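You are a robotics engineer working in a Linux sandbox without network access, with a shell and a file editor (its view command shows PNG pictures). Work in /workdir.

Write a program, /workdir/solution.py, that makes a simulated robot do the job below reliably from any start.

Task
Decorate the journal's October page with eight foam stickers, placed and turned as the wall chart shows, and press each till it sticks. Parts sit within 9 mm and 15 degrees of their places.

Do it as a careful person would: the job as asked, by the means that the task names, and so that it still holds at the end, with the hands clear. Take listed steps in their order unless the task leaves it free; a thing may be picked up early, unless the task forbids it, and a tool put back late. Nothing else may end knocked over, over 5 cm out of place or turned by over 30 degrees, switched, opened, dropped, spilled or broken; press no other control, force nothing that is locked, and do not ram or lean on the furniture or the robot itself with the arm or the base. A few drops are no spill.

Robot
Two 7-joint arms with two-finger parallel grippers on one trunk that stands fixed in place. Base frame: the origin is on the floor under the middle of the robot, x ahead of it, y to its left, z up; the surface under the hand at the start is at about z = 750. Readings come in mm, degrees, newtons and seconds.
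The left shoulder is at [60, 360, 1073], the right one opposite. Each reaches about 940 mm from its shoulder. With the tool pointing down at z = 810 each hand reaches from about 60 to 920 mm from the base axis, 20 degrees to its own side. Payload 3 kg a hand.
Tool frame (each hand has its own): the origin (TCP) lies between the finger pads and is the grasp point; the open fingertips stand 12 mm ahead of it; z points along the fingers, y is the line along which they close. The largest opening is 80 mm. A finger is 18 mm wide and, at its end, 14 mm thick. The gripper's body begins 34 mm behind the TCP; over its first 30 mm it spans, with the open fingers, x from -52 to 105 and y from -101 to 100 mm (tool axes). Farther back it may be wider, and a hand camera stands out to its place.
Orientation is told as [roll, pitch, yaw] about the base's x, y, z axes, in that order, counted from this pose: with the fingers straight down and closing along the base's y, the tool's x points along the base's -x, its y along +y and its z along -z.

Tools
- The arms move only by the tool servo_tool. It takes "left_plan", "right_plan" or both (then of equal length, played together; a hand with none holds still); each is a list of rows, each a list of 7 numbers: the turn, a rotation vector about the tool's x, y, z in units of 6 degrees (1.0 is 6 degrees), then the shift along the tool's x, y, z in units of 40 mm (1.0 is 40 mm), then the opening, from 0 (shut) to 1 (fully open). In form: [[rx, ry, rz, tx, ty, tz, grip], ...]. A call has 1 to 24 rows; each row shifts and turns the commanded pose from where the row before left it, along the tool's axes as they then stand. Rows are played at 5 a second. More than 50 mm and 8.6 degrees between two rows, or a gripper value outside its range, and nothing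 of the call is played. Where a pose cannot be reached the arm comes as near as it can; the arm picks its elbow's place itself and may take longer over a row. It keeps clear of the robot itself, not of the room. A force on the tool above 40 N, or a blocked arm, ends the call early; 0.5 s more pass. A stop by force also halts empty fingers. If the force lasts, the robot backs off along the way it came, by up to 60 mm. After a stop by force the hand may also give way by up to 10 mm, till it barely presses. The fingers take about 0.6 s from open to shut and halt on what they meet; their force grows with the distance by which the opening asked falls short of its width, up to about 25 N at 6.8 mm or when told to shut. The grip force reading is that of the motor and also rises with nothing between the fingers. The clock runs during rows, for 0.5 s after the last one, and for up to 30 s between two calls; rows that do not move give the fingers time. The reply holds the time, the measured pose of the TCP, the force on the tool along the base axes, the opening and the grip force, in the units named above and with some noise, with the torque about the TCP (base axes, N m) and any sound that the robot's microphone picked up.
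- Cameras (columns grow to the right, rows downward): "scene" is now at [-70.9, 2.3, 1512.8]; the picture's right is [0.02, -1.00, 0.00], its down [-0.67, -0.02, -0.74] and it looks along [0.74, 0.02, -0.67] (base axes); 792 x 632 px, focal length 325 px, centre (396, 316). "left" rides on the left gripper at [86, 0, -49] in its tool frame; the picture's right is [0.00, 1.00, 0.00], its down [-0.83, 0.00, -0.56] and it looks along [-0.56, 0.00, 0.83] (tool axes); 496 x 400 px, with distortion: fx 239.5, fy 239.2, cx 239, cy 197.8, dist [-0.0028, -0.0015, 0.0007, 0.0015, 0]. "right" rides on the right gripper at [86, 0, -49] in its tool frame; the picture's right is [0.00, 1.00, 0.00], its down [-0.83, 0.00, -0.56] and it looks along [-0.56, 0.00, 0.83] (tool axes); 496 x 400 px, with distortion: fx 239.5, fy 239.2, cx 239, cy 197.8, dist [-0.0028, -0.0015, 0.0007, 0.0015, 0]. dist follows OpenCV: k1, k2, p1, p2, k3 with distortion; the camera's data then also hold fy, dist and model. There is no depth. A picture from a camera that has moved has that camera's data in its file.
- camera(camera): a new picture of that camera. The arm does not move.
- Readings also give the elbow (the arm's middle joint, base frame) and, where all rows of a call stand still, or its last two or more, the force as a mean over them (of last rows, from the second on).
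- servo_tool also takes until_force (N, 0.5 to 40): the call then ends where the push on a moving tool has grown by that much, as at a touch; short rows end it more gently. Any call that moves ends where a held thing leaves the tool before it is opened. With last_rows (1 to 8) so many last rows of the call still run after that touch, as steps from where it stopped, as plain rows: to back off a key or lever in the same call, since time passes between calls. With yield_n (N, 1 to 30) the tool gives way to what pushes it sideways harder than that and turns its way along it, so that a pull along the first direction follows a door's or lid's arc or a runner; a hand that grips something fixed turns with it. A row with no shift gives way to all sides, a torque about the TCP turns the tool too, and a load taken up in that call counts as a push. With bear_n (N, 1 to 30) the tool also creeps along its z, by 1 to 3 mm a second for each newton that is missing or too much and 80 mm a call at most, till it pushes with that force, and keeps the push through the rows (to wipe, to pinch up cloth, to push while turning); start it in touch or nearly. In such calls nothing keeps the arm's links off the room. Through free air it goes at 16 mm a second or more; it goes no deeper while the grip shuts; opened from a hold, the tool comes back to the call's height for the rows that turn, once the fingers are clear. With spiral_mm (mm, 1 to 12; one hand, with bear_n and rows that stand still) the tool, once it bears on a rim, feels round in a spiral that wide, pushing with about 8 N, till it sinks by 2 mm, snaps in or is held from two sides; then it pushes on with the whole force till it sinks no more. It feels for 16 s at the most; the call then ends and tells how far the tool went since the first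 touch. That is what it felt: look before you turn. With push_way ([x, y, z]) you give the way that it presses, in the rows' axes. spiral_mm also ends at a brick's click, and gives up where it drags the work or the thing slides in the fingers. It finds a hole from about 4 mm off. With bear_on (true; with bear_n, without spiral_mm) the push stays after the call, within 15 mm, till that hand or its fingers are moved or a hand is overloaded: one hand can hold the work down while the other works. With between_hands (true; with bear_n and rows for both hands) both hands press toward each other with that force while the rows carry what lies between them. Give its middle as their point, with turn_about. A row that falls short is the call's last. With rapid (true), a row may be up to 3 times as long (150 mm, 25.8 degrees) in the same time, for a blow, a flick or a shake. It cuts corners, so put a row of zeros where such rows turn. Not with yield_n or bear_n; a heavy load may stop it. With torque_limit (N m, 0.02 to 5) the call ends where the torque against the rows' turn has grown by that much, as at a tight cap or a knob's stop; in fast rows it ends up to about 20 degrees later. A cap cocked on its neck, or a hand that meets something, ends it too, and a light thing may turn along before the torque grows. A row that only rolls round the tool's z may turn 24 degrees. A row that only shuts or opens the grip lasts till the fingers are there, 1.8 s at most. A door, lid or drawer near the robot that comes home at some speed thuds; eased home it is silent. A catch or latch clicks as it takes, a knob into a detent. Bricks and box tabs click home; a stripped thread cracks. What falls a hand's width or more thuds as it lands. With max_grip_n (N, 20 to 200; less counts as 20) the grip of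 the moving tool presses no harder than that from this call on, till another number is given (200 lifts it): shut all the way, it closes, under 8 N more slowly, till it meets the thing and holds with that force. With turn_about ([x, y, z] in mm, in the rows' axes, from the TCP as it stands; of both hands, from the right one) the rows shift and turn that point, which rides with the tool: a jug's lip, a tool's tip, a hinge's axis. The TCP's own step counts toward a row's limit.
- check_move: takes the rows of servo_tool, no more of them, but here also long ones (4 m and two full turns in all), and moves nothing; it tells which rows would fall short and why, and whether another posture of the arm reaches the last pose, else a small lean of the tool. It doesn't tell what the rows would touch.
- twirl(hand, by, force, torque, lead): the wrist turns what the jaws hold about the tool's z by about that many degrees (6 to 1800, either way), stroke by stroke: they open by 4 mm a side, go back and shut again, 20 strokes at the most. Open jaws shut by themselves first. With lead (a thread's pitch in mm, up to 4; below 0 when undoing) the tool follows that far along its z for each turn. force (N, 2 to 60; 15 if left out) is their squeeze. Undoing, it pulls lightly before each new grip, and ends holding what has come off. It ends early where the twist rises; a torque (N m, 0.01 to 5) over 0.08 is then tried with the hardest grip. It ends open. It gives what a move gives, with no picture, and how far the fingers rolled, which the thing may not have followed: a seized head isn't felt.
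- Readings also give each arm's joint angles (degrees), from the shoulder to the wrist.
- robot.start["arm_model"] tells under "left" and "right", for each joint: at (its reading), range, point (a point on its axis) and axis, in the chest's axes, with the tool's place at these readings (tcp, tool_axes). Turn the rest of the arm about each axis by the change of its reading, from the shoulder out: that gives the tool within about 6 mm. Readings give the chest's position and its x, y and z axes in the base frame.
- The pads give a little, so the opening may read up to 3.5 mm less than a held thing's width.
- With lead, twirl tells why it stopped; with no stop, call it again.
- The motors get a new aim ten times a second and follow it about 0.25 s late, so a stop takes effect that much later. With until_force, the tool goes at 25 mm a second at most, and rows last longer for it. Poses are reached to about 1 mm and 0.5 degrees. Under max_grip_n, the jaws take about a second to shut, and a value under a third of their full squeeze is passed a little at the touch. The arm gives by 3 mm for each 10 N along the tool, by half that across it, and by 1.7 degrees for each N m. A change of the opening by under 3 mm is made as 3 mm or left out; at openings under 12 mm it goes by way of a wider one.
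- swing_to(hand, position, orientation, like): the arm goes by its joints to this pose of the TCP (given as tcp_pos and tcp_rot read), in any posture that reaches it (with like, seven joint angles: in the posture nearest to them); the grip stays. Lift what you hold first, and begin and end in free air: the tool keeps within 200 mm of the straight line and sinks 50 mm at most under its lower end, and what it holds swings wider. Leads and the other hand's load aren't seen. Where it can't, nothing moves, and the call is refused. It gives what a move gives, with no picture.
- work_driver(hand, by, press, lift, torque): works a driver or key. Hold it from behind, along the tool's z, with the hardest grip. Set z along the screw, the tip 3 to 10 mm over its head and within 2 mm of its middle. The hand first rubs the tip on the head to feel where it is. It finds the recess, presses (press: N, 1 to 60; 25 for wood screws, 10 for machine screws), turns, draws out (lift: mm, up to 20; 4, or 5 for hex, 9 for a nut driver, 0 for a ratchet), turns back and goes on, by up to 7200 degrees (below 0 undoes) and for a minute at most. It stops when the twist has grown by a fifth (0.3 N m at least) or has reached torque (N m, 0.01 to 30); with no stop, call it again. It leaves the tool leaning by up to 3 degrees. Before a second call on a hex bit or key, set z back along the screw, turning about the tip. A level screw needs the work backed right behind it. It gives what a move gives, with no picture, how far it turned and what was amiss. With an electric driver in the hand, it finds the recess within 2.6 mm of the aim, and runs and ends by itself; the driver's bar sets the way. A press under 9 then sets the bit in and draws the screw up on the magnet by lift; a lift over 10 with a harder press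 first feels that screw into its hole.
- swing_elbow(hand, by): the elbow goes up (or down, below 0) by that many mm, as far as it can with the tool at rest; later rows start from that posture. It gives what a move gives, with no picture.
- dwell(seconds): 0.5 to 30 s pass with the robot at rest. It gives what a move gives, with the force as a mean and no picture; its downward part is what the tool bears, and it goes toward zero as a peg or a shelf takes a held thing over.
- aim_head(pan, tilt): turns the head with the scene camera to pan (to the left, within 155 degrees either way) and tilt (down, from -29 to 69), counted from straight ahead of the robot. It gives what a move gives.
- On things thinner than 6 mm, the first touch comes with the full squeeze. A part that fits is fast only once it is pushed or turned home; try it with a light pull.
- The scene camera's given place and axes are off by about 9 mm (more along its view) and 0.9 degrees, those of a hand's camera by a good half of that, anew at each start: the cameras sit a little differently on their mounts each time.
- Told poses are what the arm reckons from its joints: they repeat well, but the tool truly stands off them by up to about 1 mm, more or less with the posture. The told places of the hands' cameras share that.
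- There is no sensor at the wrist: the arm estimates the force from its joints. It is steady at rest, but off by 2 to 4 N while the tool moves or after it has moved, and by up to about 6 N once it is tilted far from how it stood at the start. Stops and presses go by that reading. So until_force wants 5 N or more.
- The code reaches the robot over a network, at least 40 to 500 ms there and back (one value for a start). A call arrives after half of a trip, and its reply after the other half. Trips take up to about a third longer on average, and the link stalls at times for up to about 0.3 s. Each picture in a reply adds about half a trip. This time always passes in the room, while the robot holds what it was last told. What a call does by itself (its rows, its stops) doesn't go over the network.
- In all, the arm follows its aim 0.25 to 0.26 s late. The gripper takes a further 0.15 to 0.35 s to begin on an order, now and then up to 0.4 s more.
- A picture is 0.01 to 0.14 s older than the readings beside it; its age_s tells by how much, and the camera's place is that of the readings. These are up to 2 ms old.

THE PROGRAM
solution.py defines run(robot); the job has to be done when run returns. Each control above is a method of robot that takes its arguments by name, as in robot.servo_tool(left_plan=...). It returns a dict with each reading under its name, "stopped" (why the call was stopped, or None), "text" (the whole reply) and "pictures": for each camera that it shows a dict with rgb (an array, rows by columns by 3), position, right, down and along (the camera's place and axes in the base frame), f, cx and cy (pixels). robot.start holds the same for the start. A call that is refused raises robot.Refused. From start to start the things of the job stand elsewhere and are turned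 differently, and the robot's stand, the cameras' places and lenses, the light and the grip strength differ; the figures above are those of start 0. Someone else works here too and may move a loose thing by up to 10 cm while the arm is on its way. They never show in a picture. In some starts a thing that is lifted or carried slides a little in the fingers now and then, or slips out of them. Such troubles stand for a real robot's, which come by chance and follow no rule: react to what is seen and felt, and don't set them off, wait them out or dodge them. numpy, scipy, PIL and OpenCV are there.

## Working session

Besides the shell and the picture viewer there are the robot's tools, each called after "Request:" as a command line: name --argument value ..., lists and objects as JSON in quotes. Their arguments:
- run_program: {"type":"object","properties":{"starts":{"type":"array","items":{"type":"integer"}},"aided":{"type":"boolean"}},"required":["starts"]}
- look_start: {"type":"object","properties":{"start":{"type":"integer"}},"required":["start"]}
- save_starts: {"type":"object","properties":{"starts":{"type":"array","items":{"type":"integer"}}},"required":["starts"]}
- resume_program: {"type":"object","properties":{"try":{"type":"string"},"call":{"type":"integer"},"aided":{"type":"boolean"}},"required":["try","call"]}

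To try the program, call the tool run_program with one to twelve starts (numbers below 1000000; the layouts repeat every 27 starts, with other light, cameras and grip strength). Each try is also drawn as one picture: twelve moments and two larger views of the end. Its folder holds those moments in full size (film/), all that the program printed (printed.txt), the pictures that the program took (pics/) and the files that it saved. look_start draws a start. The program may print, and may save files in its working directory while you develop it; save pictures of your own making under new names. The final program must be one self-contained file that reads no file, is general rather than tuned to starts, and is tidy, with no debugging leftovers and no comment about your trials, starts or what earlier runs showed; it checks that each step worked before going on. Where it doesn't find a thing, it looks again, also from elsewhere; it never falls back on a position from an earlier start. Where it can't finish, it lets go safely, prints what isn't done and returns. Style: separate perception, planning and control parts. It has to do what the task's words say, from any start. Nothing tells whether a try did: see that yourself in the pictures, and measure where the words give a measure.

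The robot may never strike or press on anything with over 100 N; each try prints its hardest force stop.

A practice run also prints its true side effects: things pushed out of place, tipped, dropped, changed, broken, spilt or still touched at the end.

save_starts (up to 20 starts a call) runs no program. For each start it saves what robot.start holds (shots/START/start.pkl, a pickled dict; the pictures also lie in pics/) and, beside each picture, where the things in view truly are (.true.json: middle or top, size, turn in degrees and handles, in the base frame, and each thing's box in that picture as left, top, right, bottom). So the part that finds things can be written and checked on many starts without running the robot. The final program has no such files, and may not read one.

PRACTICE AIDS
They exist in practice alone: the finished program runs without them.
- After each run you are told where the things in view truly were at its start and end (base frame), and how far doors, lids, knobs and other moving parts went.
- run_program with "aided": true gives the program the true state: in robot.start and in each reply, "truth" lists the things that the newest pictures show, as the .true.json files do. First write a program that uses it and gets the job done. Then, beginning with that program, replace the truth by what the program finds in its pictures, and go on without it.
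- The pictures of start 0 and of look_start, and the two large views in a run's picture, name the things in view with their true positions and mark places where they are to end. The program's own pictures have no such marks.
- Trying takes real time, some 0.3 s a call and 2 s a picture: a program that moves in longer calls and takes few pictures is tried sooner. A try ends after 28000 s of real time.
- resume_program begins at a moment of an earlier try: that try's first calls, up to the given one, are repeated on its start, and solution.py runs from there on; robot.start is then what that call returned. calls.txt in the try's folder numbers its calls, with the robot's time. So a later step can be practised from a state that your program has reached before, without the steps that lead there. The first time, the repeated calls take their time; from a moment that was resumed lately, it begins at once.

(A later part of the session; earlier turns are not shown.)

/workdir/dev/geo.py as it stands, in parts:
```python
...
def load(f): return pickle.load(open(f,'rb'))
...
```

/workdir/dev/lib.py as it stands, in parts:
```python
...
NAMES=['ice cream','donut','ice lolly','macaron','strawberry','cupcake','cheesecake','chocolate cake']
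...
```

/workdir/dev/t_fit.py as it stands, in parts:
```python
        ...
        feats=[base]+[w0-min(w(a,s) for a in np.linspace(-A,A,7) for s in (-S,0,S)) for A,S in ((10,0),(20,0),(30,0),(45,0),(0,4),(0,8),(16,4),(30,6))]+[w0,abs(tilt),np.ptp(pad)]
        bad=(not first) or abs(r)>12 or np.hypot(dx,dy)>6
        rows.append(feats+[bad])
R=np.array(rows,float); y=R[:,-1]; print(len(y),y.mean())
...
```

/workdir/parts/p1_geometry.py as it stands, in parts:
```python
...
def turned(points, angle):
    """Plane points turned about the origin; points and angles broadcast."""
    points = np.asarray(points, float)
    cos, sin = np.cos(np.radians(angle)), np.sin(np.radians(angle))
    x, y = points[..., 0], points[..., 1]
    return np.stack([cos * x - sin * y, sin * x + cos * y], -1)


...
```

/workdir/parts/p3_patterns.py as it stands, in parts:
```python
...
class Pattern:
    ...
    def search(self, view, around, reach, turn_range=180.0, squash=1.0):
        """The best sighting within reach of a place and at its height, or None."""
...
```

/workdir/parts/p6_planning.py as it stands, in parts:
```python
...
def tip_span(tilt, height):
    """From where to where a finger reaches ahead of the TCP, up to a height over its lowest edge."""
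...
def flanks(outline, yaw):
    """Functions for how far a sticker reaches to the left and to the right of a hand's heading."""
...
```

Request:
run_program --starts '[0,2,6,3]' --aided true

```text
start 0: the program ran to its end; ended at 2509 s after 1348 calls; force stops 0; side effects: none; picture: runs/020_start0/film.png
truly, at the start (base frame, mm): foam ice cream sticker middle [848.0, -97.0, 780.0], turned -99.0 degrees; foam donut sticker middle [730.0, -22.0, 780.0], turned -99.0 degrees; foam ice lolly sticker middle [789.0, -31.0, 780.0], turned -99.0 degrees; foam macaron sticker middle [856.0, -41.0, 780.0], turned -99.0 degrees; foam cupcake sticker middle [713.0, -133.0, 780.0], turned -99.0 degrees; foam cheesecake sticker middle [781.0, -86.0, 780.0], turned -99.0 degrees; foam chocolate cake sticker middle [772.0, -142.0, 780.0], turned -99.0 degrees; foam strawberry sticker middle [721.0, -78.0, 780.0], turned -99.0 degrees; thermal printer design dial middle [629.0, -252.0, 807.0], turned to -0.0 degrees (shut -45.0, open 45.0); print key middle [627.0, -280.0, 802.0], slid to -0.0 (shut 0.0, open 2.0); thermal printer power switch middle [625.0, -299.0, 805.0], slid to 0.0 (shut 0.0, open 10.0); thermal printer lid middle [699.0, -280.0, 805.0], turned to -0.0 degrees (shut 0.0, open 105.0); thermal printer middle [642.0, -280.0, 778.0], turned -90.0 degrees; magenta gel pen cap middle [658.0, 103.0, 885.0], turned 67.0 degrees; pink highlighter cap middle [675.0, 135.0, 866.0], turned 77.0 degrees; grey fineliner cap middle [704.0, 147.0, 879.0], turned 170.0 degrees
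truly, at the end (base frame, mm): foam ice cream sticker middle [581.0, 219.0, 759.0], turned 2.0 degrees; foam donut sticker middle [729.0, -22.0, 780.0], turned -98.0 degrees; foam ice lolly sticker middle [788.0, -30.0, 780.0], turned -98.0 degrees; foam macaron sticker middle [856.0, -40.0, 780.0], turned -98.0 degrees; foam cupcake sticker middle [713.0, -132.0, 780.0], turned -98.0 degrees; foam cheesecake sticker middle [615.0, 224.0, 759.0], turned -31.0 degrees; foam chocolate cake sticker middle [539.0, 173.0, 759.0], turned -108.0 degrees; foam strawberry sticker middle [721.0, -77.0, 780.0], turned -98.0 degrees; gold tassel middle [503.0, 495.0, 751.0], turned -70.0 degrees; macaron sticker middle [563.0, 479.0, 761.0], turned -91.0 degrees; sticker book cover middle [570.0, 495.0, 757.0], turned to -0.0 degrees (shut 0.0, open 175.0); sticker book middle [570.0, 495.0, 753.0], turned -94.0 degrees; donut sticker middle [606.0, 541.0, 759.0], turned -94.0 degrees; clear sticker sheet middle [618.0, 510.0, 758.0], turned -94.0 degrees; ice cream sticker middle [617.0, 486.0, 758.0], turned -94.0 degrees; sticker pack middle [633.0, 509.0, 757.0], turned -94.0 degrees
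truly, parts that move: thermal printer design dial turns from -45 (shut) to 45 (open) degrees: -0 at the start, -0 to -0 on the way, -0 at the end; print key slides from 0 (shut) to 2 (open) mm: -0 at the start, -0 to -0 on the way, -0 at the end; thermal printer power switch slides from 0 (shut) to 10 (open) mm: 0 at the start, 0 to 0 on the way, 0 at the end; thermal printer lid turns from 0 (shut) to 105 (open) degrees: -0 at the start, -0 to -0 on the way, -0 at the end; sticker pack end flap turns from 0 (shut) to 178 (open) degrees: -0 at the start, -0 to -0 on the way, -0 at the end; sticker sheet fold turns from 0 (shut) to 70 (open) degrees: -0 at the start, -0 to -0 on the way, -0 at the end; sticker sheet fold turns from 0 (shut) to 70 (open) degrees: -0 at the start, -0 to -0 on the way, -0 at the end; sticker sheet fold turns from 0 (shut) to 70 (open) degrees: 0 at the start, 0 to 0 on the way, 0 at the end

start 2: the program ran to its end; ended at 2960 s after 1438 calls; force stops 0; side effects: none; picture: runs/020_start2/film.png
truly, at the start (base frame, mm): foam ice cream sticker middle [832.0, -176.0, 780.0], turned -91.0 degrees; foam donut sticker middle [705.0, -117.0, 780.0], turned -91.0 degrees; foam ice lolly sticker middle [765.0, -118.0, 780.0], turned -91.0 degrees; foam macaron sticker middle [833.0, -120.0, 780.0], turned -91.0 degrees; foam cupcake sticker middle [702.0, -228.0, 780.0], turned -91.0 degrees; foam cheesecake sticker middle [763.0, -174.0, 780.0], turned -91.0 degrees; foam chocolate cake sticker middle [762.0, -230.0, 780.0], turned -91.0 degrees; foam strawberry sticker middle [703.0, -172.0, 780.0], turned -91.0 degrees; grey fineliner cap middle [704.0, 47.0, 879.0], turned 170.0 degrees; magenta gel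 pen cap middle [658.0, 3.0, 885.0], turned 67.0 degrees; pink highlighter cap middle [675.0, 35.0, 866.0], turned 77.0 degrees; mint highlighter cap middle [728.0, 25.0, 866.0], turned 119.0 degrees; black fineliner cap middle [669.0, -21.0, 879.0], turned 64.0 degrees; blue fineliner cap middle [693.0, -32.0, 879.0], turned 82.0 degrees; lilac highlighter cap middle [724.0, -15.0, 866.0], turned 78.0 degrees; thermal printer design dial middle [629.0, -352.0, 807.0], turned to -0.0 degrees (shut -45.0, open 45.0)
truly, at the end (base frame, mm): foam ice cream sticker middle [831.0, -175.0, 780.0], turned -91.0 degrees; foam donut sticker middle [704.0, -116.0, 780.0], turned -91.0 degrees; foam ice lolly sticker middle [764.0, -118.0, 780.0], turned -91.0 degrees; foam macaron sticker middle [620.0, 77.0, 759.0], turned -88.0 degrees; foam cupcake sticker middle [535.0, 170.0, 759.0], turned -68.0 degrees; foam cheesecake sticker middle [522.0, 125.0, 759.0], turned -108.0 degrees; foam chocolate cake sticker middle [761.0, -230.0, 780.0], turned -91.0 degrees; foam strawberry sticker middle [703.0, -172.0, 780.0], turned -91.0 degrees; washi tape roll middle [535.0, 518.0, 757.0], turned -20.0 degrees; cupcake sticker middle [558.0, 448.0, 762.0], turned -94.0 degrees; cheesecake sticker middle [557.0, 418.0, 762.0], turned -94.0 degrees; gold tassel middle [503.0, 395.0, 751.0], turned -70.0 degrees; thermal printer power switch middle [625.0, -399.0, 805.0], slid to 0.0 (shut 0.0, open 10.0); macaron sticker middle [562.0, 379.0, 761.0], turned -91.0 degrees; sticker book cover middle [570.0, 395.0, 757.0], turned to -0.0 degrees (shut 0.0, open 175.0); donut sticker middle [606.0, 441.0, 759.0], turned -94.0 degrees
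truly, parts that move: thermal printer design dial turns from -45 (shut) to 45 (open) degrees: -0 at the start, -0 to -0 on the way, -0 at the end; print key slides from 0 (shut) to 2 (open) mm: -0 at the start, -0 to -0 on the way, -0 at the end; thermal printer power switch slides from 0 (shut) to 10 (open) mm: 0 at the start, 0 to 0 on the way, 0 at the end; sticker sheet fold turns from 0 (shut) to 70 (open) degrees: -0 at the start, -0 to -0 on the way, -0 at the end; thermal printer lid turns from 0 (shut) to 105 (open) degrees: -0 at the start, -0 to -0 on the way, -0 at the end; sticker sheet fold turns from 0 (shut) to 70 (open) degrees: -0 at the start, -0 to -0 on the way, -0 at the end; sticker sheet fold turns from 0 (shut) to 70 (open) degrees: 0 at the start, 0 to 0 on the way, 0 at the end; tracker page fold turns from 0 (shut) to 60 (open) degrees: -0.6 at the start, -0.6 to 0.9 on the way, 0.8 at the end

start 6: the program ran to its end; ended at 2809 s after 1443 calls; force stops 0; side effects: none; picture: runs/020_start6/film.png
truly, at the start (base frame, mm): foam ice cream sticker middle [851.0, -66.0, 780.0], turned -83.0 degrees; foam donut sticker middle [716.0, -27.0, 780.0], turned -83.0 degrees; foam ice lolly sticker middle [776.0, -20.0, 780.0], turned -83.0 degrees; foam macaron sticker middle [843.0, -11.0, 780.0], turned -83.0 degrees; foam cupcake sticker middle [731.0, -138.0, 780.0], turned -83.0 degrees; foam cheesecake sticker middle [783.0, -75.0, 780.0], turned -83.0 degrees; foam chocolate cake sticker middle [790.0, -131.0, 780.0], turned -83.0 degrees; foam strawberry sticker middle [723.0, -83.0, 780.0], turned -83.0 degrees; thermal printer design dial middle [629.0, -252.0, 807.0], turned to -0.0 degrees (shut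 -45.0, open 45.0); print key middle [627.0, -280.0, 802.0], slid to -0.0 (shut 0.0, open 2.0); thermal printer power switch middle [625.0, -299.0, 805.0], slid to 0.0 (shut 0.0, open 10.0); thermal printer lid middle [699.0, -280.0, 805.0], turned to -0.0 degrees (shut 0.0, open 105.0); thermal printer middle [642.0, -280.0, 778.0], turned -90.0 degrees; magenta gel pen cap middle [658.0, 103.0, 885.0], turned 67.0 degrees; pink highlighter cap middle [675.0, 135.0, 866.0], turned 77.0 degrees; black fineliner cap middle [669.0, 79.0, 879.0], turned 64.0 degrees
truly, at the end (base frame, mm): foam ice cream sticker middle [851.0, -66.0, 780.0], turned -83.0 degrees; foam donut sticker middle [717.0, -27.0, 780.0], turned -83.0 degrees; foam ice lolly sticker middle [564.0, 195.0, 759.0], turned -109.0 degrees; foam macaron sticker middle [844.0, -11.0, 780.0], turned -83.0 degrees; foam cupcake sticker middle [731.0, -138.0, 780.0], turned -83.0 degrees; foam cheesecake sticker middle [529.0, 230.0, 759.0], turned -95.0 degrees; foam chocolate cake sticker middle [790.0, -131.0, 780.0], turned -83.0 degrees; foam strawberry sticker middle [573.0, 229.0, 759.0], turned -72.0 degrees; macaron sticker middle [563.0, 479.0, 761.0], turned -91.0 degrees; washi tape roll middle [535.0, 618.0, 757.0], turned -20.0 degrees; sticker book cover middle [570.0, 495.0, 757.0], turned to -0.0 degrees (shut 0.0, open 175.0); sticker book middle [570.0, 495.0, 753.0], turned -93.0 degrees; donut sticker middle [606.0, 541.0, 759.0], turned -94.0 degrees; ice cream sticker middle [617.0, 486.0, 758.0], turned -94.0 degrees; sticker pack middle [633.0, 510.0, 757.0], turned -94.0 degrees; tracker page fold middle [609.0, 422.0, 758.0], turned to 0.9 degrees (shut 0.0, open 60.0)
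truly, parts that move: thermal printer design dial turns from -45 (shut) to 45 (open) degrees: -0 at the start, -0 to -0 on the way, -0 at the end; print key slides from 0 (shut) to 2 (open) mm: -0 at the start, -0 to -0 on the way, -0 at the end; thermal printer power switch slides from 0 (shut) to 10 (open) mm: 0 at the start, 0 to 0 on the way, 0 at the end; thermal printer lid turns from 0 (shut) to 105 (open) degrees: -0 at the start, -0 to -0 on the way, -0 at the end; sticker pack end flap turns from 0 (shut) to 178 (open) degrees: -0 at the start, -0 to -0 on the way, -0 at the end; sticker sheet fold turns from 0 (shut) to 70 (open) degrees: -0 at the start, -0 to -0 on the way, -0 at the end; sticker sheet fold turns from 0 (shut) to 70 (open) degrees: -0 at the start, -0 to -0 on the way, -0 at the end; sticker sheet fold turns from 0 (shut) to 70 (open) degrees: 0 at the start, 0 to 0 on the way, 0 at the end

start 3: the program ran to its end; ended at 2872 s after 1578 calls; force stops 0; side effects: none; picture: runs/020_start3/film.png
truly, at the start (base frame, mm): foam ice cream sticker middle [881.0, -170.0, 780.0], turned -90.0 degrees; foam donut sticker middle [752.0, -114.0, 780.0], turned -90.0 degrees; foam ice lolly sticker middle [812.0, -114.0, 780.0], turned -90.0 degrees; foam macaron sticker middle [880.0, -114.0, 780.0], turned -90.0 degrees; foam cupcake sticker middle [753.0, -226.0, 780.0], turned -90.0 degrees; foam cheesecake sticker middle [813.0, -170.0, 780.0], turned -90.0 degrees; foam chocolate cake sticker middle [813.0, -226.0, 780.0], turned -90.0 degrees; foam strawberry sticker middle [753.0, -170.0, 780.0], turned -90.0 degrees; grey fineliner cap middle [704.0, 47.0, 879.0], turned 170.0 degrees; pink highlighter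 cap middle [675.0, 35.0, 866.0], turned 77.0 degrees; tracker page fold middle [606.0, 217.0, 764.0], turned to 0.0 degrees (shut 0.0, open 60.0); tracker page fold middle [606.0, 241.0, 766.0], turned to -0.6 degrees (shut 0.0, open 60.0); tracker page middle [606.0, 205.0, 761.0], turned to -0.3 degrees (shut 0.0, open 124.0); magenta gel pen cap middle [658.0, 3.0, 885.0], turned 67.0 degrees; tracker page fold middle [606.0, 281.0, 763.0], turned to 0.8 degrees (shut 0.0, open 60.0); mint highlighter cap middle [728.0, 25.0, 866.0], turned 119.0 degrees
truly, at the end (base frame, mm): foam ice cream sticker middle [882.0, -170.0, 780.0], turned -90.0 degrees; foam donut sticker middle [694.0, 122.0, 759.0], turned -89.0 degrees; foam ice lolly sticker middle [689.0, 76.0, 759.0], turned -122.0 degrees; foam macaron sticker middle [621.0, 76.0, 759.0], turned -92.0 degrees; foam cupcake sticker middle [753.0, -226.0, 780.0], turned -90.0 degrees; foam cheesecake sticker middle [813.0, -170.0, 780.0], turned -90.0 degrees; foam chocolate cake sticker middle [813.0, -226.0, 780.0], turned -90.0 degrees; foam strawberry sticker middle [753.0, -170.0, 780.0], turned -90.0 degrees; washi tape roll middle [535.0, 518.0, 757.0], turned -20.0 degrees; cupcake sticker middle [558.0, 448.0, 762.0], turned -94.0 degrees; cheesecake sticker middle [557.0, 418.0, 762.0], turned -94.0 degrees; gold tassel middle [503.0, 395.0, 751.0], turned -70.0 degrees; sticker sheet fold middle [572.0, 413.0, 761.0], turned to 0.0 degrees (shut 0.0, open 70.0); thermal printer power switch middle [625.0, -399.0, 805.0], slid to 0.0 (shut 0.0, open 10.0); macaron sticker middle [562.0, 379.0, 761.0], turned -91.0 degrees; sticker book cover middle [570.0, 395.0, 757.0], turned to -0.0 degrees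 (shut 0.0, open 175.0)
truly, parts that move: tracker page fold turns from 0 (shut) to 60 (open) degrees: 0 at the start, 0 to 0 on the way, 0 at the end; tracker page fold turns from 0 (shut) to 60 (open) degrees: -0.6 at the start, -0.7 to -0.6 on the way, -0.7 at the end; tracker page turns from 0 (shut) to 124 (open) degrees: -0.3 at the start, -2.3 to -0.3 on the way, -2.3 at the end; tracker page fold turns from 0 (shut) to 60 (open) degrees: 0.8 at the start, 0.8 to 0.8 on the way, 0.8 at the end; sticker pack end flap turns from 0 (shut) to 178 (open) degrees: -0 at the start, -0 to -0 on the way, -0 at the end; sticker sheet fold turns from 0 (shut) to 70 (open) degrees: -0 at the start, -0 to -0 on the way, -0 at the end; sticker sheet fold turns from 0 (shut) to 70 (open) degrees: 0 at the start, 0 to 0 on the way, 0 at the end; thermal printer power switch slides from 0 (shut) to 10 (open) mm: 0 at the start, 0 to 0 on the way, 0 at the end
```

```bash
cd /workdir && cat > dev/t_close.py <<'EOF'
import sys; exec(open('/workdir/dev/lib.py').read())
import collections
T=collections.defaultdict(list)
def l10(o,g):
    x,y,yaw,tilt=g[:4]; mid=turned([x,y],-yaw); pad=np.linspace(*tip_span(tilt,2.5),13); c=mid[0]+pad.mean()
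    def w(dy):
        l,rr=flanks(o,yaw+dy); c2=turned(turned([c,mid[1]],yaw),-yaw-dy)[0]; st=c2+pad-pad.mean(); return l(st).max()+rr(st).max()
    return w(0)-min(w(a) for a in np.linspace(-10,10,7))
for f in sys.argv[1:]:
    rec,outs=pickle.load(open(f,'rb'))
    for j,g,base,lift,squash,first,held,s1,s2,dx,dy,r,two,slow,story in rec:
        L=l10(outs[j],g); moved=abs(r)>12 or np.hypot(dx,dy)>6
        T[two,slow].append((L>0.7,not first,first and not held,held and moved,sum(s[1] for s in story),s1,s2))
        if first and not held or (L<0.7 and (moved or not first)): print(two,slow,NAMES[j][:6],'y%.0f t%.0f L%.1f'%(g[2],g[3],L),'held' if held else 'lost' if first else 'miss','s%.1f %.1f'%(s1,s2),'%.0f %.0f r%.0f'%(dx,dy,r),' '.join('%g%s/%g/%g'%(a,'!'*b,c,d) for a,b,c,d in story))
for k in sorted(T):
    A=np.array(T[k],float)
    for risky in (0,1):
        B=A[A[:,0]==risky]; print('two,slow',k,'risky',risky,'n',len(B),'miss,lost,moved,stops',B[:,1:5].sum(0),'s1 pct',np.percentile(B[:,5],[10,50,90]))
EOF
python3 dev/t_close.py runs/020_start*/grips.pkl; grep -h FAIL runs/020_start*/grips.txt | sort | uniq -c
```

```text
1 1 chocol y60 t0 L0.4 lost s17.7 0.1 -19 -13 r-62 1.6/0.6/0.1 -1.6/0.2/1 -4.8!/-1.2/20.8 -4.8/-2.5/17.7
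1 1 chocol y174 t14 L0.7 held s2.7 3.4 4 -0 r-17 1.6/-0.2/0 -1.6/0.6/1.2 -4.8!/0.1/0.8 -4.8/1.3/2.7
1 0 ice cr y186 t0 L0.4 held s3.9 4.2 -4 3 r15 1.6/-0.1/0 -1.6/-1.5/1.7 -4.8!/-5.1/11.7 -4.8/0.6/1.5 -8!/-0.4/0.1 -8/1.1/3.9
0 0 ice cr y222 t14 L1.0 lost s3.5 0.0 -5 -1 r20 -4.5/0.9/3.5
0 0 cheese y216 t20 L1.2 lost s1.1 0.0 -7 4 r22 -4.5!/-1.3/0.9 -4.5/-1.1/1 -7.7!/-0.2/2.1 -7.7/-0.4/1.1
1 1 cheese y228 t14 L0.4 lost s1.7 0.0 -12 3 r28 1.6/0.3/0.4 -1.6/0.8/0.5 -4.8/0.6/1.1 -8/0.2/1.7
0 1 cheese y240 t-20 L1.7 lost s2.9 0.1 -1 -5 r4 -4.5/0/1.6 -7.7/1.3/2.9
1 1 cheese y294 t20 L0.7 held s3.7 3.9 -4 -3 r-18 1.6/-0.5/0.1 -1.6/-0.4/0.3 -4.8/0.7/3.7
0 0 cheese y294 t20 L0.7 held s3.1 3.3 -4 -1 r-17 -4.5/0.4/3.1
0 1 cheese y114 t-25 L0.6 held s3.3 3.0 4 0 r-18 -4.5/0.4/3.3
0 1 macaro y354 t-14 L0.9 lost s1.9 0.0 4 -1 r-6 -4.5!/0.6/1.6 -4.5/-0/1.9
0 0 cupcak y318 t25 L0.3 miss s0.0 0.1 37 6 r125 -4.5!/-9.8/0.1 -4.5/0.2/0.1 -7.7/0.4/0
0 0 cupcak y180 t14 L1.1 lost s1.8 0.0 -6 -2 r-15 -4.5/0.5/1.8
1 0 cupcak y90 t20 L0.3 lost s4.1 0.0 -2 -1 r-6 1.6/-0.2/0.1 -1.6/0.4/0.7 -4.8/0.3/4.1
1 1 cupcak y90 t20 L0.3 lost s4.3 0.1 -1 -2 r1 1.6/0.6/0.1 -1.6/0.2/1.9 -4.8/0.3/4.3
0 0 cupcak y186 t20 L0.3 lost s2.9 0.1 -2 -0 r-9 -4.5!/-4.6/20.9 -4.5/0.4/2.9
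1 0 donut y252 t20 L0.6 held s2.3 3.1 1 1 r-32 1.6/-0.1/0 -1.6/0.3/0.1 -4.8!/-6.9/9.4 -4.8/-0.2/0.3 -8!/-0.1/2.9 -8/-0.1/2.3
0 1 ice lo y12 t0 L0.7 held s4.0 4.2 8 -3 r26 -4.5/-0.1/1.2 -7.7/0.5/4
1 1 cheese y42 t25 L0.6 miss s0.0 0.0 -9 -1 r57 1.6/-0/0 -1.6/-0.1/0 -4.8/0.1/0.1 -8/0.4/0
1 1 cheese y228 t0 L0.2 miss s0.1 0.1 13 4 r-47 1.6/0.2/0.1 -1.6/0.1/0 -4.8/0.4/0.1 -8/-0.4/0.1
0 1 cheese y288 t-25 L1.1 lost s2.0 0.1 7 -2 r-36 -4.5/0.6/2
1 1 cheese y126 t-14 L0.2 lost s5.1 0.1 6 1 r-5 1.6/0.8/0 -1.6/0/1.7 -4.8!/-1.7/27.5 -4.8/0.9/5.1
0 1 strawb y228 t25 L0.7 lost s1.9 0.0 -11 2 r16 -4.5/-0.3/0.2 -7.7/-1/1.9
1 0 strawb y0 t-20 L0.0 lost s14.9 0.0 -1 1 r-1 1.6/-0.2/0.1 -1.6/0/0.1 -4.8!/-4.4/15.4 -4.8/-4/14.9
0 0 strawb y24 t0 L0.0 lost s2.5 0.1 0 1 r1 -4.5!/-4.5/15.2 -4.5/-1.5/2.5
two,slow (0, 0) risky 0 n 40 miss,lost,moved,stops [ 1.  2.  1. 15.] s1 pct [2.09 3.05 4.73]
two,slow (0, 0) risky 1 n 27 miss,lost,moved,stops [5. 3. 2. 4.] s1 pct [0.1 2.8 3.8]
two,slow (0, 1) risky 0 n 34 miss,lost,moved,stops [ 0.  1.  2. 10.] s1 pct [2.73 3.6  5.02]
two,slow (0, 1) risky 1 n 30 miss,lost,moved,stops [ 3.  3.  2. 10.] s1 pct [1.71 3.3  4.4 ]
two,slow (1, 0) risky 0 n 35 miss,lost,moved,stops [ 0.  2.  2. 24.] s1 pct [2.84 3.6  5.02]
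two,slow (1, 0) risky 1 n 34 miss,lost,moved,stops [ 7.  0.  6. 24.] s1 pct [0.1  3.1  4.38]
two,slow (1, 1) risky 0 n 34 miss,lost,moved,stops [ 2.  4.  2. 17.] s1 pct [1.89 3.7  5.65]
two,slow (1, 1) risky 1 n 32 miss,lost,moved,stops [ 2.  0.  7. 17.] s1 pct [2.2 3.3 4. ]
      1 FAIL ice lolly the left arm was stopped: stopped in row 3 (left hand): the held thing left the tool; the commanded pose is now the measured one
      1 FAIL macaron the left arm was stopped: stopped in row 3 (left hand): the held thing left the tool; the commanded pose is now the measured one
```

```bash
cd /workdir && sed -i 's/bad=(not first) or/bad=(not first) or (len(more) and not held) or/; s/rows.append(feats+\[bad\])/rows.append(feats+[bool(bad)])/' dev/t_fit.py && python3 dev/t_fit.py runs/019_start*/grips.pkl runs/020_start*/grips.pkl | tail -9
python3 - <<'EOF'
import re,glob,numpy as np
for f in sorted(glob.glob('/workdir/runs/01[789]_*/log.txt')+glob.glob('/workdir/runs/020_*/log.txt')):
    D={}
    for l in open(f):
        m=re.search(r'feel_down \[(.*?)\] ([\d.]+) -> True (\w+) pose \[(.*?)\]',l)
        if m and float(m[2])>0:
            a=np.array(m[1].split(),float); b=np.array(m[4].split(),float)
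            D.setdefault((m[3],'rail' if a[2]>785 else 'page'),[]).append(b[2]-a[2])
    print(f[14:25],' | '.join('%s %s n%d %.1f±%.1f'%(k[0][0],k[1],len(v),np.median(v),1.48*np.median(np.abs(v-np.median(v)))) for k,v in sorted(D.items())))
EOF
for d in runs/019_start* runs/020_start*; do grep -A7 "pick .* cheesecake" $d/log.txt | grep -E "pick |grip |!!" | head -3 | sed -E 's/ +/ /g; s/elbow.*//; s/F \[.*\] //' | cut -c1-130; done
```

```text
233.4 ['l16s4'] [-2.24  0.41]
215.7 ['base', 'l10'] [-3.24  0.62  1.15]
217.4 ['base', 'l20'] [-3.2   0.85  0.33]
217.7 ['l10', 's4'] [-2.96  1.62  0.68]
217.8 ['l10', 's8'] [-3.11  1.65  0.16]
214.2 ['l10', 's8', 'w'] [-1.74  1.81  0.21 -0.05]
214.2 ['base', 'l10', 's8'] [-3.44  0.55  1.18  0.12]
214.9 ['l10', 'l16s4', 'w'] [-0.94  1.33  0.31 -0.07]
215.0 ['base', 'l10', 'l16s4'] [-3.31  0.63  0.92  0.12]
017_start0/ l page n1 -0.1±0.0 | r page n1 -0.3±0.0
017_start44 l page n1 0.8±0.0 | r page n2 -0.2±0.4 | r rail n1 -0.3±0.0
017_start5/ l page n2 0.9±0.1 | r page n3 -0.5±0.1
018_start0/ l page n9 0.4±0.1 | r page n4 -0.2±0.2 | r rail n2 -0.1±0.1
018_start44 l page n12 0.6±0.1 | r page n12 -0.3±0.1 | r rail n3 -0.2±0.0
018_start5/ l page n10 1.0±0.1 | r page n13 -0.8±0.3 | r rail n1 -1.0±0.0
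019_start0/ l page n124 0.4±0.1 | r page n3 -0.2±0.0 | r rail n1 -0.4±0.0
019_start2/ l page n108 0.6±0.1 | r page n3 -0.1±0.0 | r rail n1 -0.1±0.0
019_start3/ l page n86 1.5±0.3 | r page n2 -0.6±0.3
019_start6/ l page n122 0.8±0.1 | r page n2 0.0±0.0 | r rail n1 0.1±0.0
020_start0/ l page n113 0.4±0.1 | r page n3 -0.2±0.3 | r rail n1 0.1±0.0
020_start2/ l page n137 0.6±0.1 | r page n3 -0.4±0.3
020_start3/ l page n148 1.6±0.3 | r page n3 -0.4±0.0
020_start6/ l page n134 0.8±0.1 | r page n2 0.1±0.1 | r rail n1 -0.2±0.0
1718.3 c868 pick right cheesecake <x-0.9 y-1.7 yaw204 t0 d0.0 o32.5 w32.4 c1.6>
1742.9 c879 grip 32.35 4.00 -> True right pose [779. -87.9 789.8 196.1 -0.2] open 31.4 asked 28.4 sq 6.0 
2536.0 c1275 pick left cheesecake <x-0.5 y1.5 yaw306 t0 d0.0 o21.7 w21.7 c0.5>
 86.6 c44 pick right cheesecake <x0.3 y-1.0 yaw18 t0 d0.0 o31.0 w30.9 c1.9>
 103.7 c52 grip 30.95 4.00 -> True right pose [ 765.2 -174.9 790.2 15.8 -0.1] open 23.9 asked 23.8 sq 4.0 
 475.4 c230 pick left cheesecake <x2.9 y1.2 yaw42 t0 d0.0 o33.8 w33.6 c0.6>
 72.2 c41 pick right cheesecake <x0.5 y-1.1 yaw24 t0 d0.0 o32.2 w32.1 c1.5>
 86.4 c49 grip 32.12 4.00 -> True right pose [785.1 -75.2 790.2 31.4 0.1] open 26.1 asked 25.0 sq 5.9 
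 857.0 c423 pick left cheesecake <x3.1 y1.1 yaw42 t0 d0.0 o33.6 w33.7 c0.6>
1894.6 c1014 pick right cheesecake <x0.1 y-1.6 yaw72 t0 d5.0 o32.0 w32.0 c1.7>
1915.8 c1022 grip 31.99 7.00 -> True right pose [780.9 -87.1 784.7 63.6 0.4] open 26.4 asked 25.0 sq 6.6 
2222.3 c1190 pick left cheesecake <x-0.2 y1.8 yaw312 t0 d0.0 o21.3 w21.3 c0.5>
 88.6 c44 pick right cheesecake <x-1.1 y-4.0 yaw72 t-8 d5.0 o31.7 w31.5 c1.8>
 102.4 c50 grip 31.46 7.00 -> True right pose [ 763.3 -178.5 785.7 70.7 -7.8] open 25.6 asked 24.5 sq 7.0 
 982.7 c483 pick left cheesecake <x-1.3 y2.8 yaw312 t0 d0.0 o21.2 w21.2 c0.4>
 77.4 c44 pick right cheesecake <x0.3 y-0.9 yaw18 t0 d0.0 o31.6 w31.4 c1.8>
 90.1 c51 grip 31.43 4.00 -> True right pose [784.3 -75.8 790.1 24.7 -0.2] open 27.4 asked 27.4 sq 3.9 
 953.4 c485 pick left cheesecake <x0.3 y0.2 yaw306 t0 d0.0 o21.4 w21.4 c0.4>
```

```bash
cd /workdir && cat dev/t_plan.py; ls runs/010_start0 | head -30; grep -n "" runs/018_start*/log.txt | grep -E "948\." | head -3 | cut -c1-200
```

```text
exec(open('/workdir/dev/lib.py').read())
import time, json
v=newview('runs/011_start2/chart.pkl'); st,lett=read_chart(v,find_chart_frame(v))
t0=time.time(); G={k:grip_contacts(k) for k in st}; print('grips %.1fs'%(time.time()-t0))
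P0=np.load('view/pts0.npy'); P0=P0[(P0[:,2]>773)&(P0[:,0]<760)&((P0[:,1]>20)|(P0[:,1]<-200))]
DT=[-10,0,20,0,0,-20,0,20]
def layout(s):
    T={}
    for f in glob.glob(f'shots/{s}/pics/*.true.json'):
        for t in json.load(open(f))['things']: T[t['name']]=t
    for n,ref in (('pink highlighter cap',(675,135)),('grey fineliner cap',(704,147)),('thermal printer',(642,-280)),('magenta gel pen cap',(658,103)),('black fineliner cap',(669,79))):
        if n in T: d=np.array(T[n]['centre'][:2])-ref; break
    S=[T.get('foam %s sticker'%n) for n in NAMES]
    return d,S
REL=np.array([(68,0),(-60,56),(0,56),(68,56),(-60,0),(-60,-56),(0,0),(0,-56.)])
for s in map(int,sys.argv[1:]) if len(sys.argv)>1 else range(27):
    d,S=layout(s); j=[i for i,t in enumerate(S) if t]
    if not j: print(s,'no truth'); continue
    j=j[0]; yaw=S[j]['yaw']+90; c=np.array(S[j]['centre'][:2])-turned(REL[j],yaw)
    rack=at_height(c+turned(grid(np.arange(-75,85,1.5),np.arange(-80,80,1.5)).reshape(-1,2),yaw),787.)
    D=Desk(Obstacles(np.r_[P0+np.r_[d,0],rack]),Place(605+d[0],230+d[1],757.,0))
    D.places={k:Place(*(c+turned(r-(turned(k.outline,dt).min(0)+turned(k.outline,dt).max(0))/2,yaw)),782.,yaw+dt) for k,r,dt in zip(st,REL,DT)}; D.rack=Rack(D.places)
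    out=[]; t0=time.time()
    for k,n in zip(st,NAMES):
        txt=n[:5]+':'
        for leg in range(3):
            goal=D.page.carrying(k.goal)
            try: ch,end=plan_transfer(G[k],{h:0 for h in HANDS},D.places[k],goal,D.resting_places(k,lett),D.around(k))
            except Failure: txt+='FAIL'; break
            ps=np.array([contact_poses(ch.hand,ch.contact,p) for p in (D.places[k],end)])
            gap=clearances(ch.hand,ps,D.obstacles).min()
            try: r=plan_route(ch.hand,ps[0],raised(ps[1],15),D.obstacles); rt='' if r[1][2]<900 else '^'
            except Failure: rt='!'
            txt+='%s%.0f/%.0f/%.0f c%.1f g%.0f%s '%(ch.hand[0].upper(),ch.contact.yaw,ch.contact.tilt,ch.contact.depth,ch.cost,gap,rt)
            D.places[k]=end
            if end==goal: break
        out.append(txt)
    print(s,d,np.round(c),yaw,'%.0fs'%(time.time()-t0),'|'.join(out))
calls.txt
chartA.pkl
chartB.pkl
chartC.pkl
film
film.png
hoverA.pkl
hoverB.pkl
pageL.pkl
pics
printed.txt
rackA.pkl
rackB.pkl
rackC.pkl
scene.pkl
shutL.pkl
shutR.pkl
solution.py
surveyL.pkl
surveyR.pkl
```

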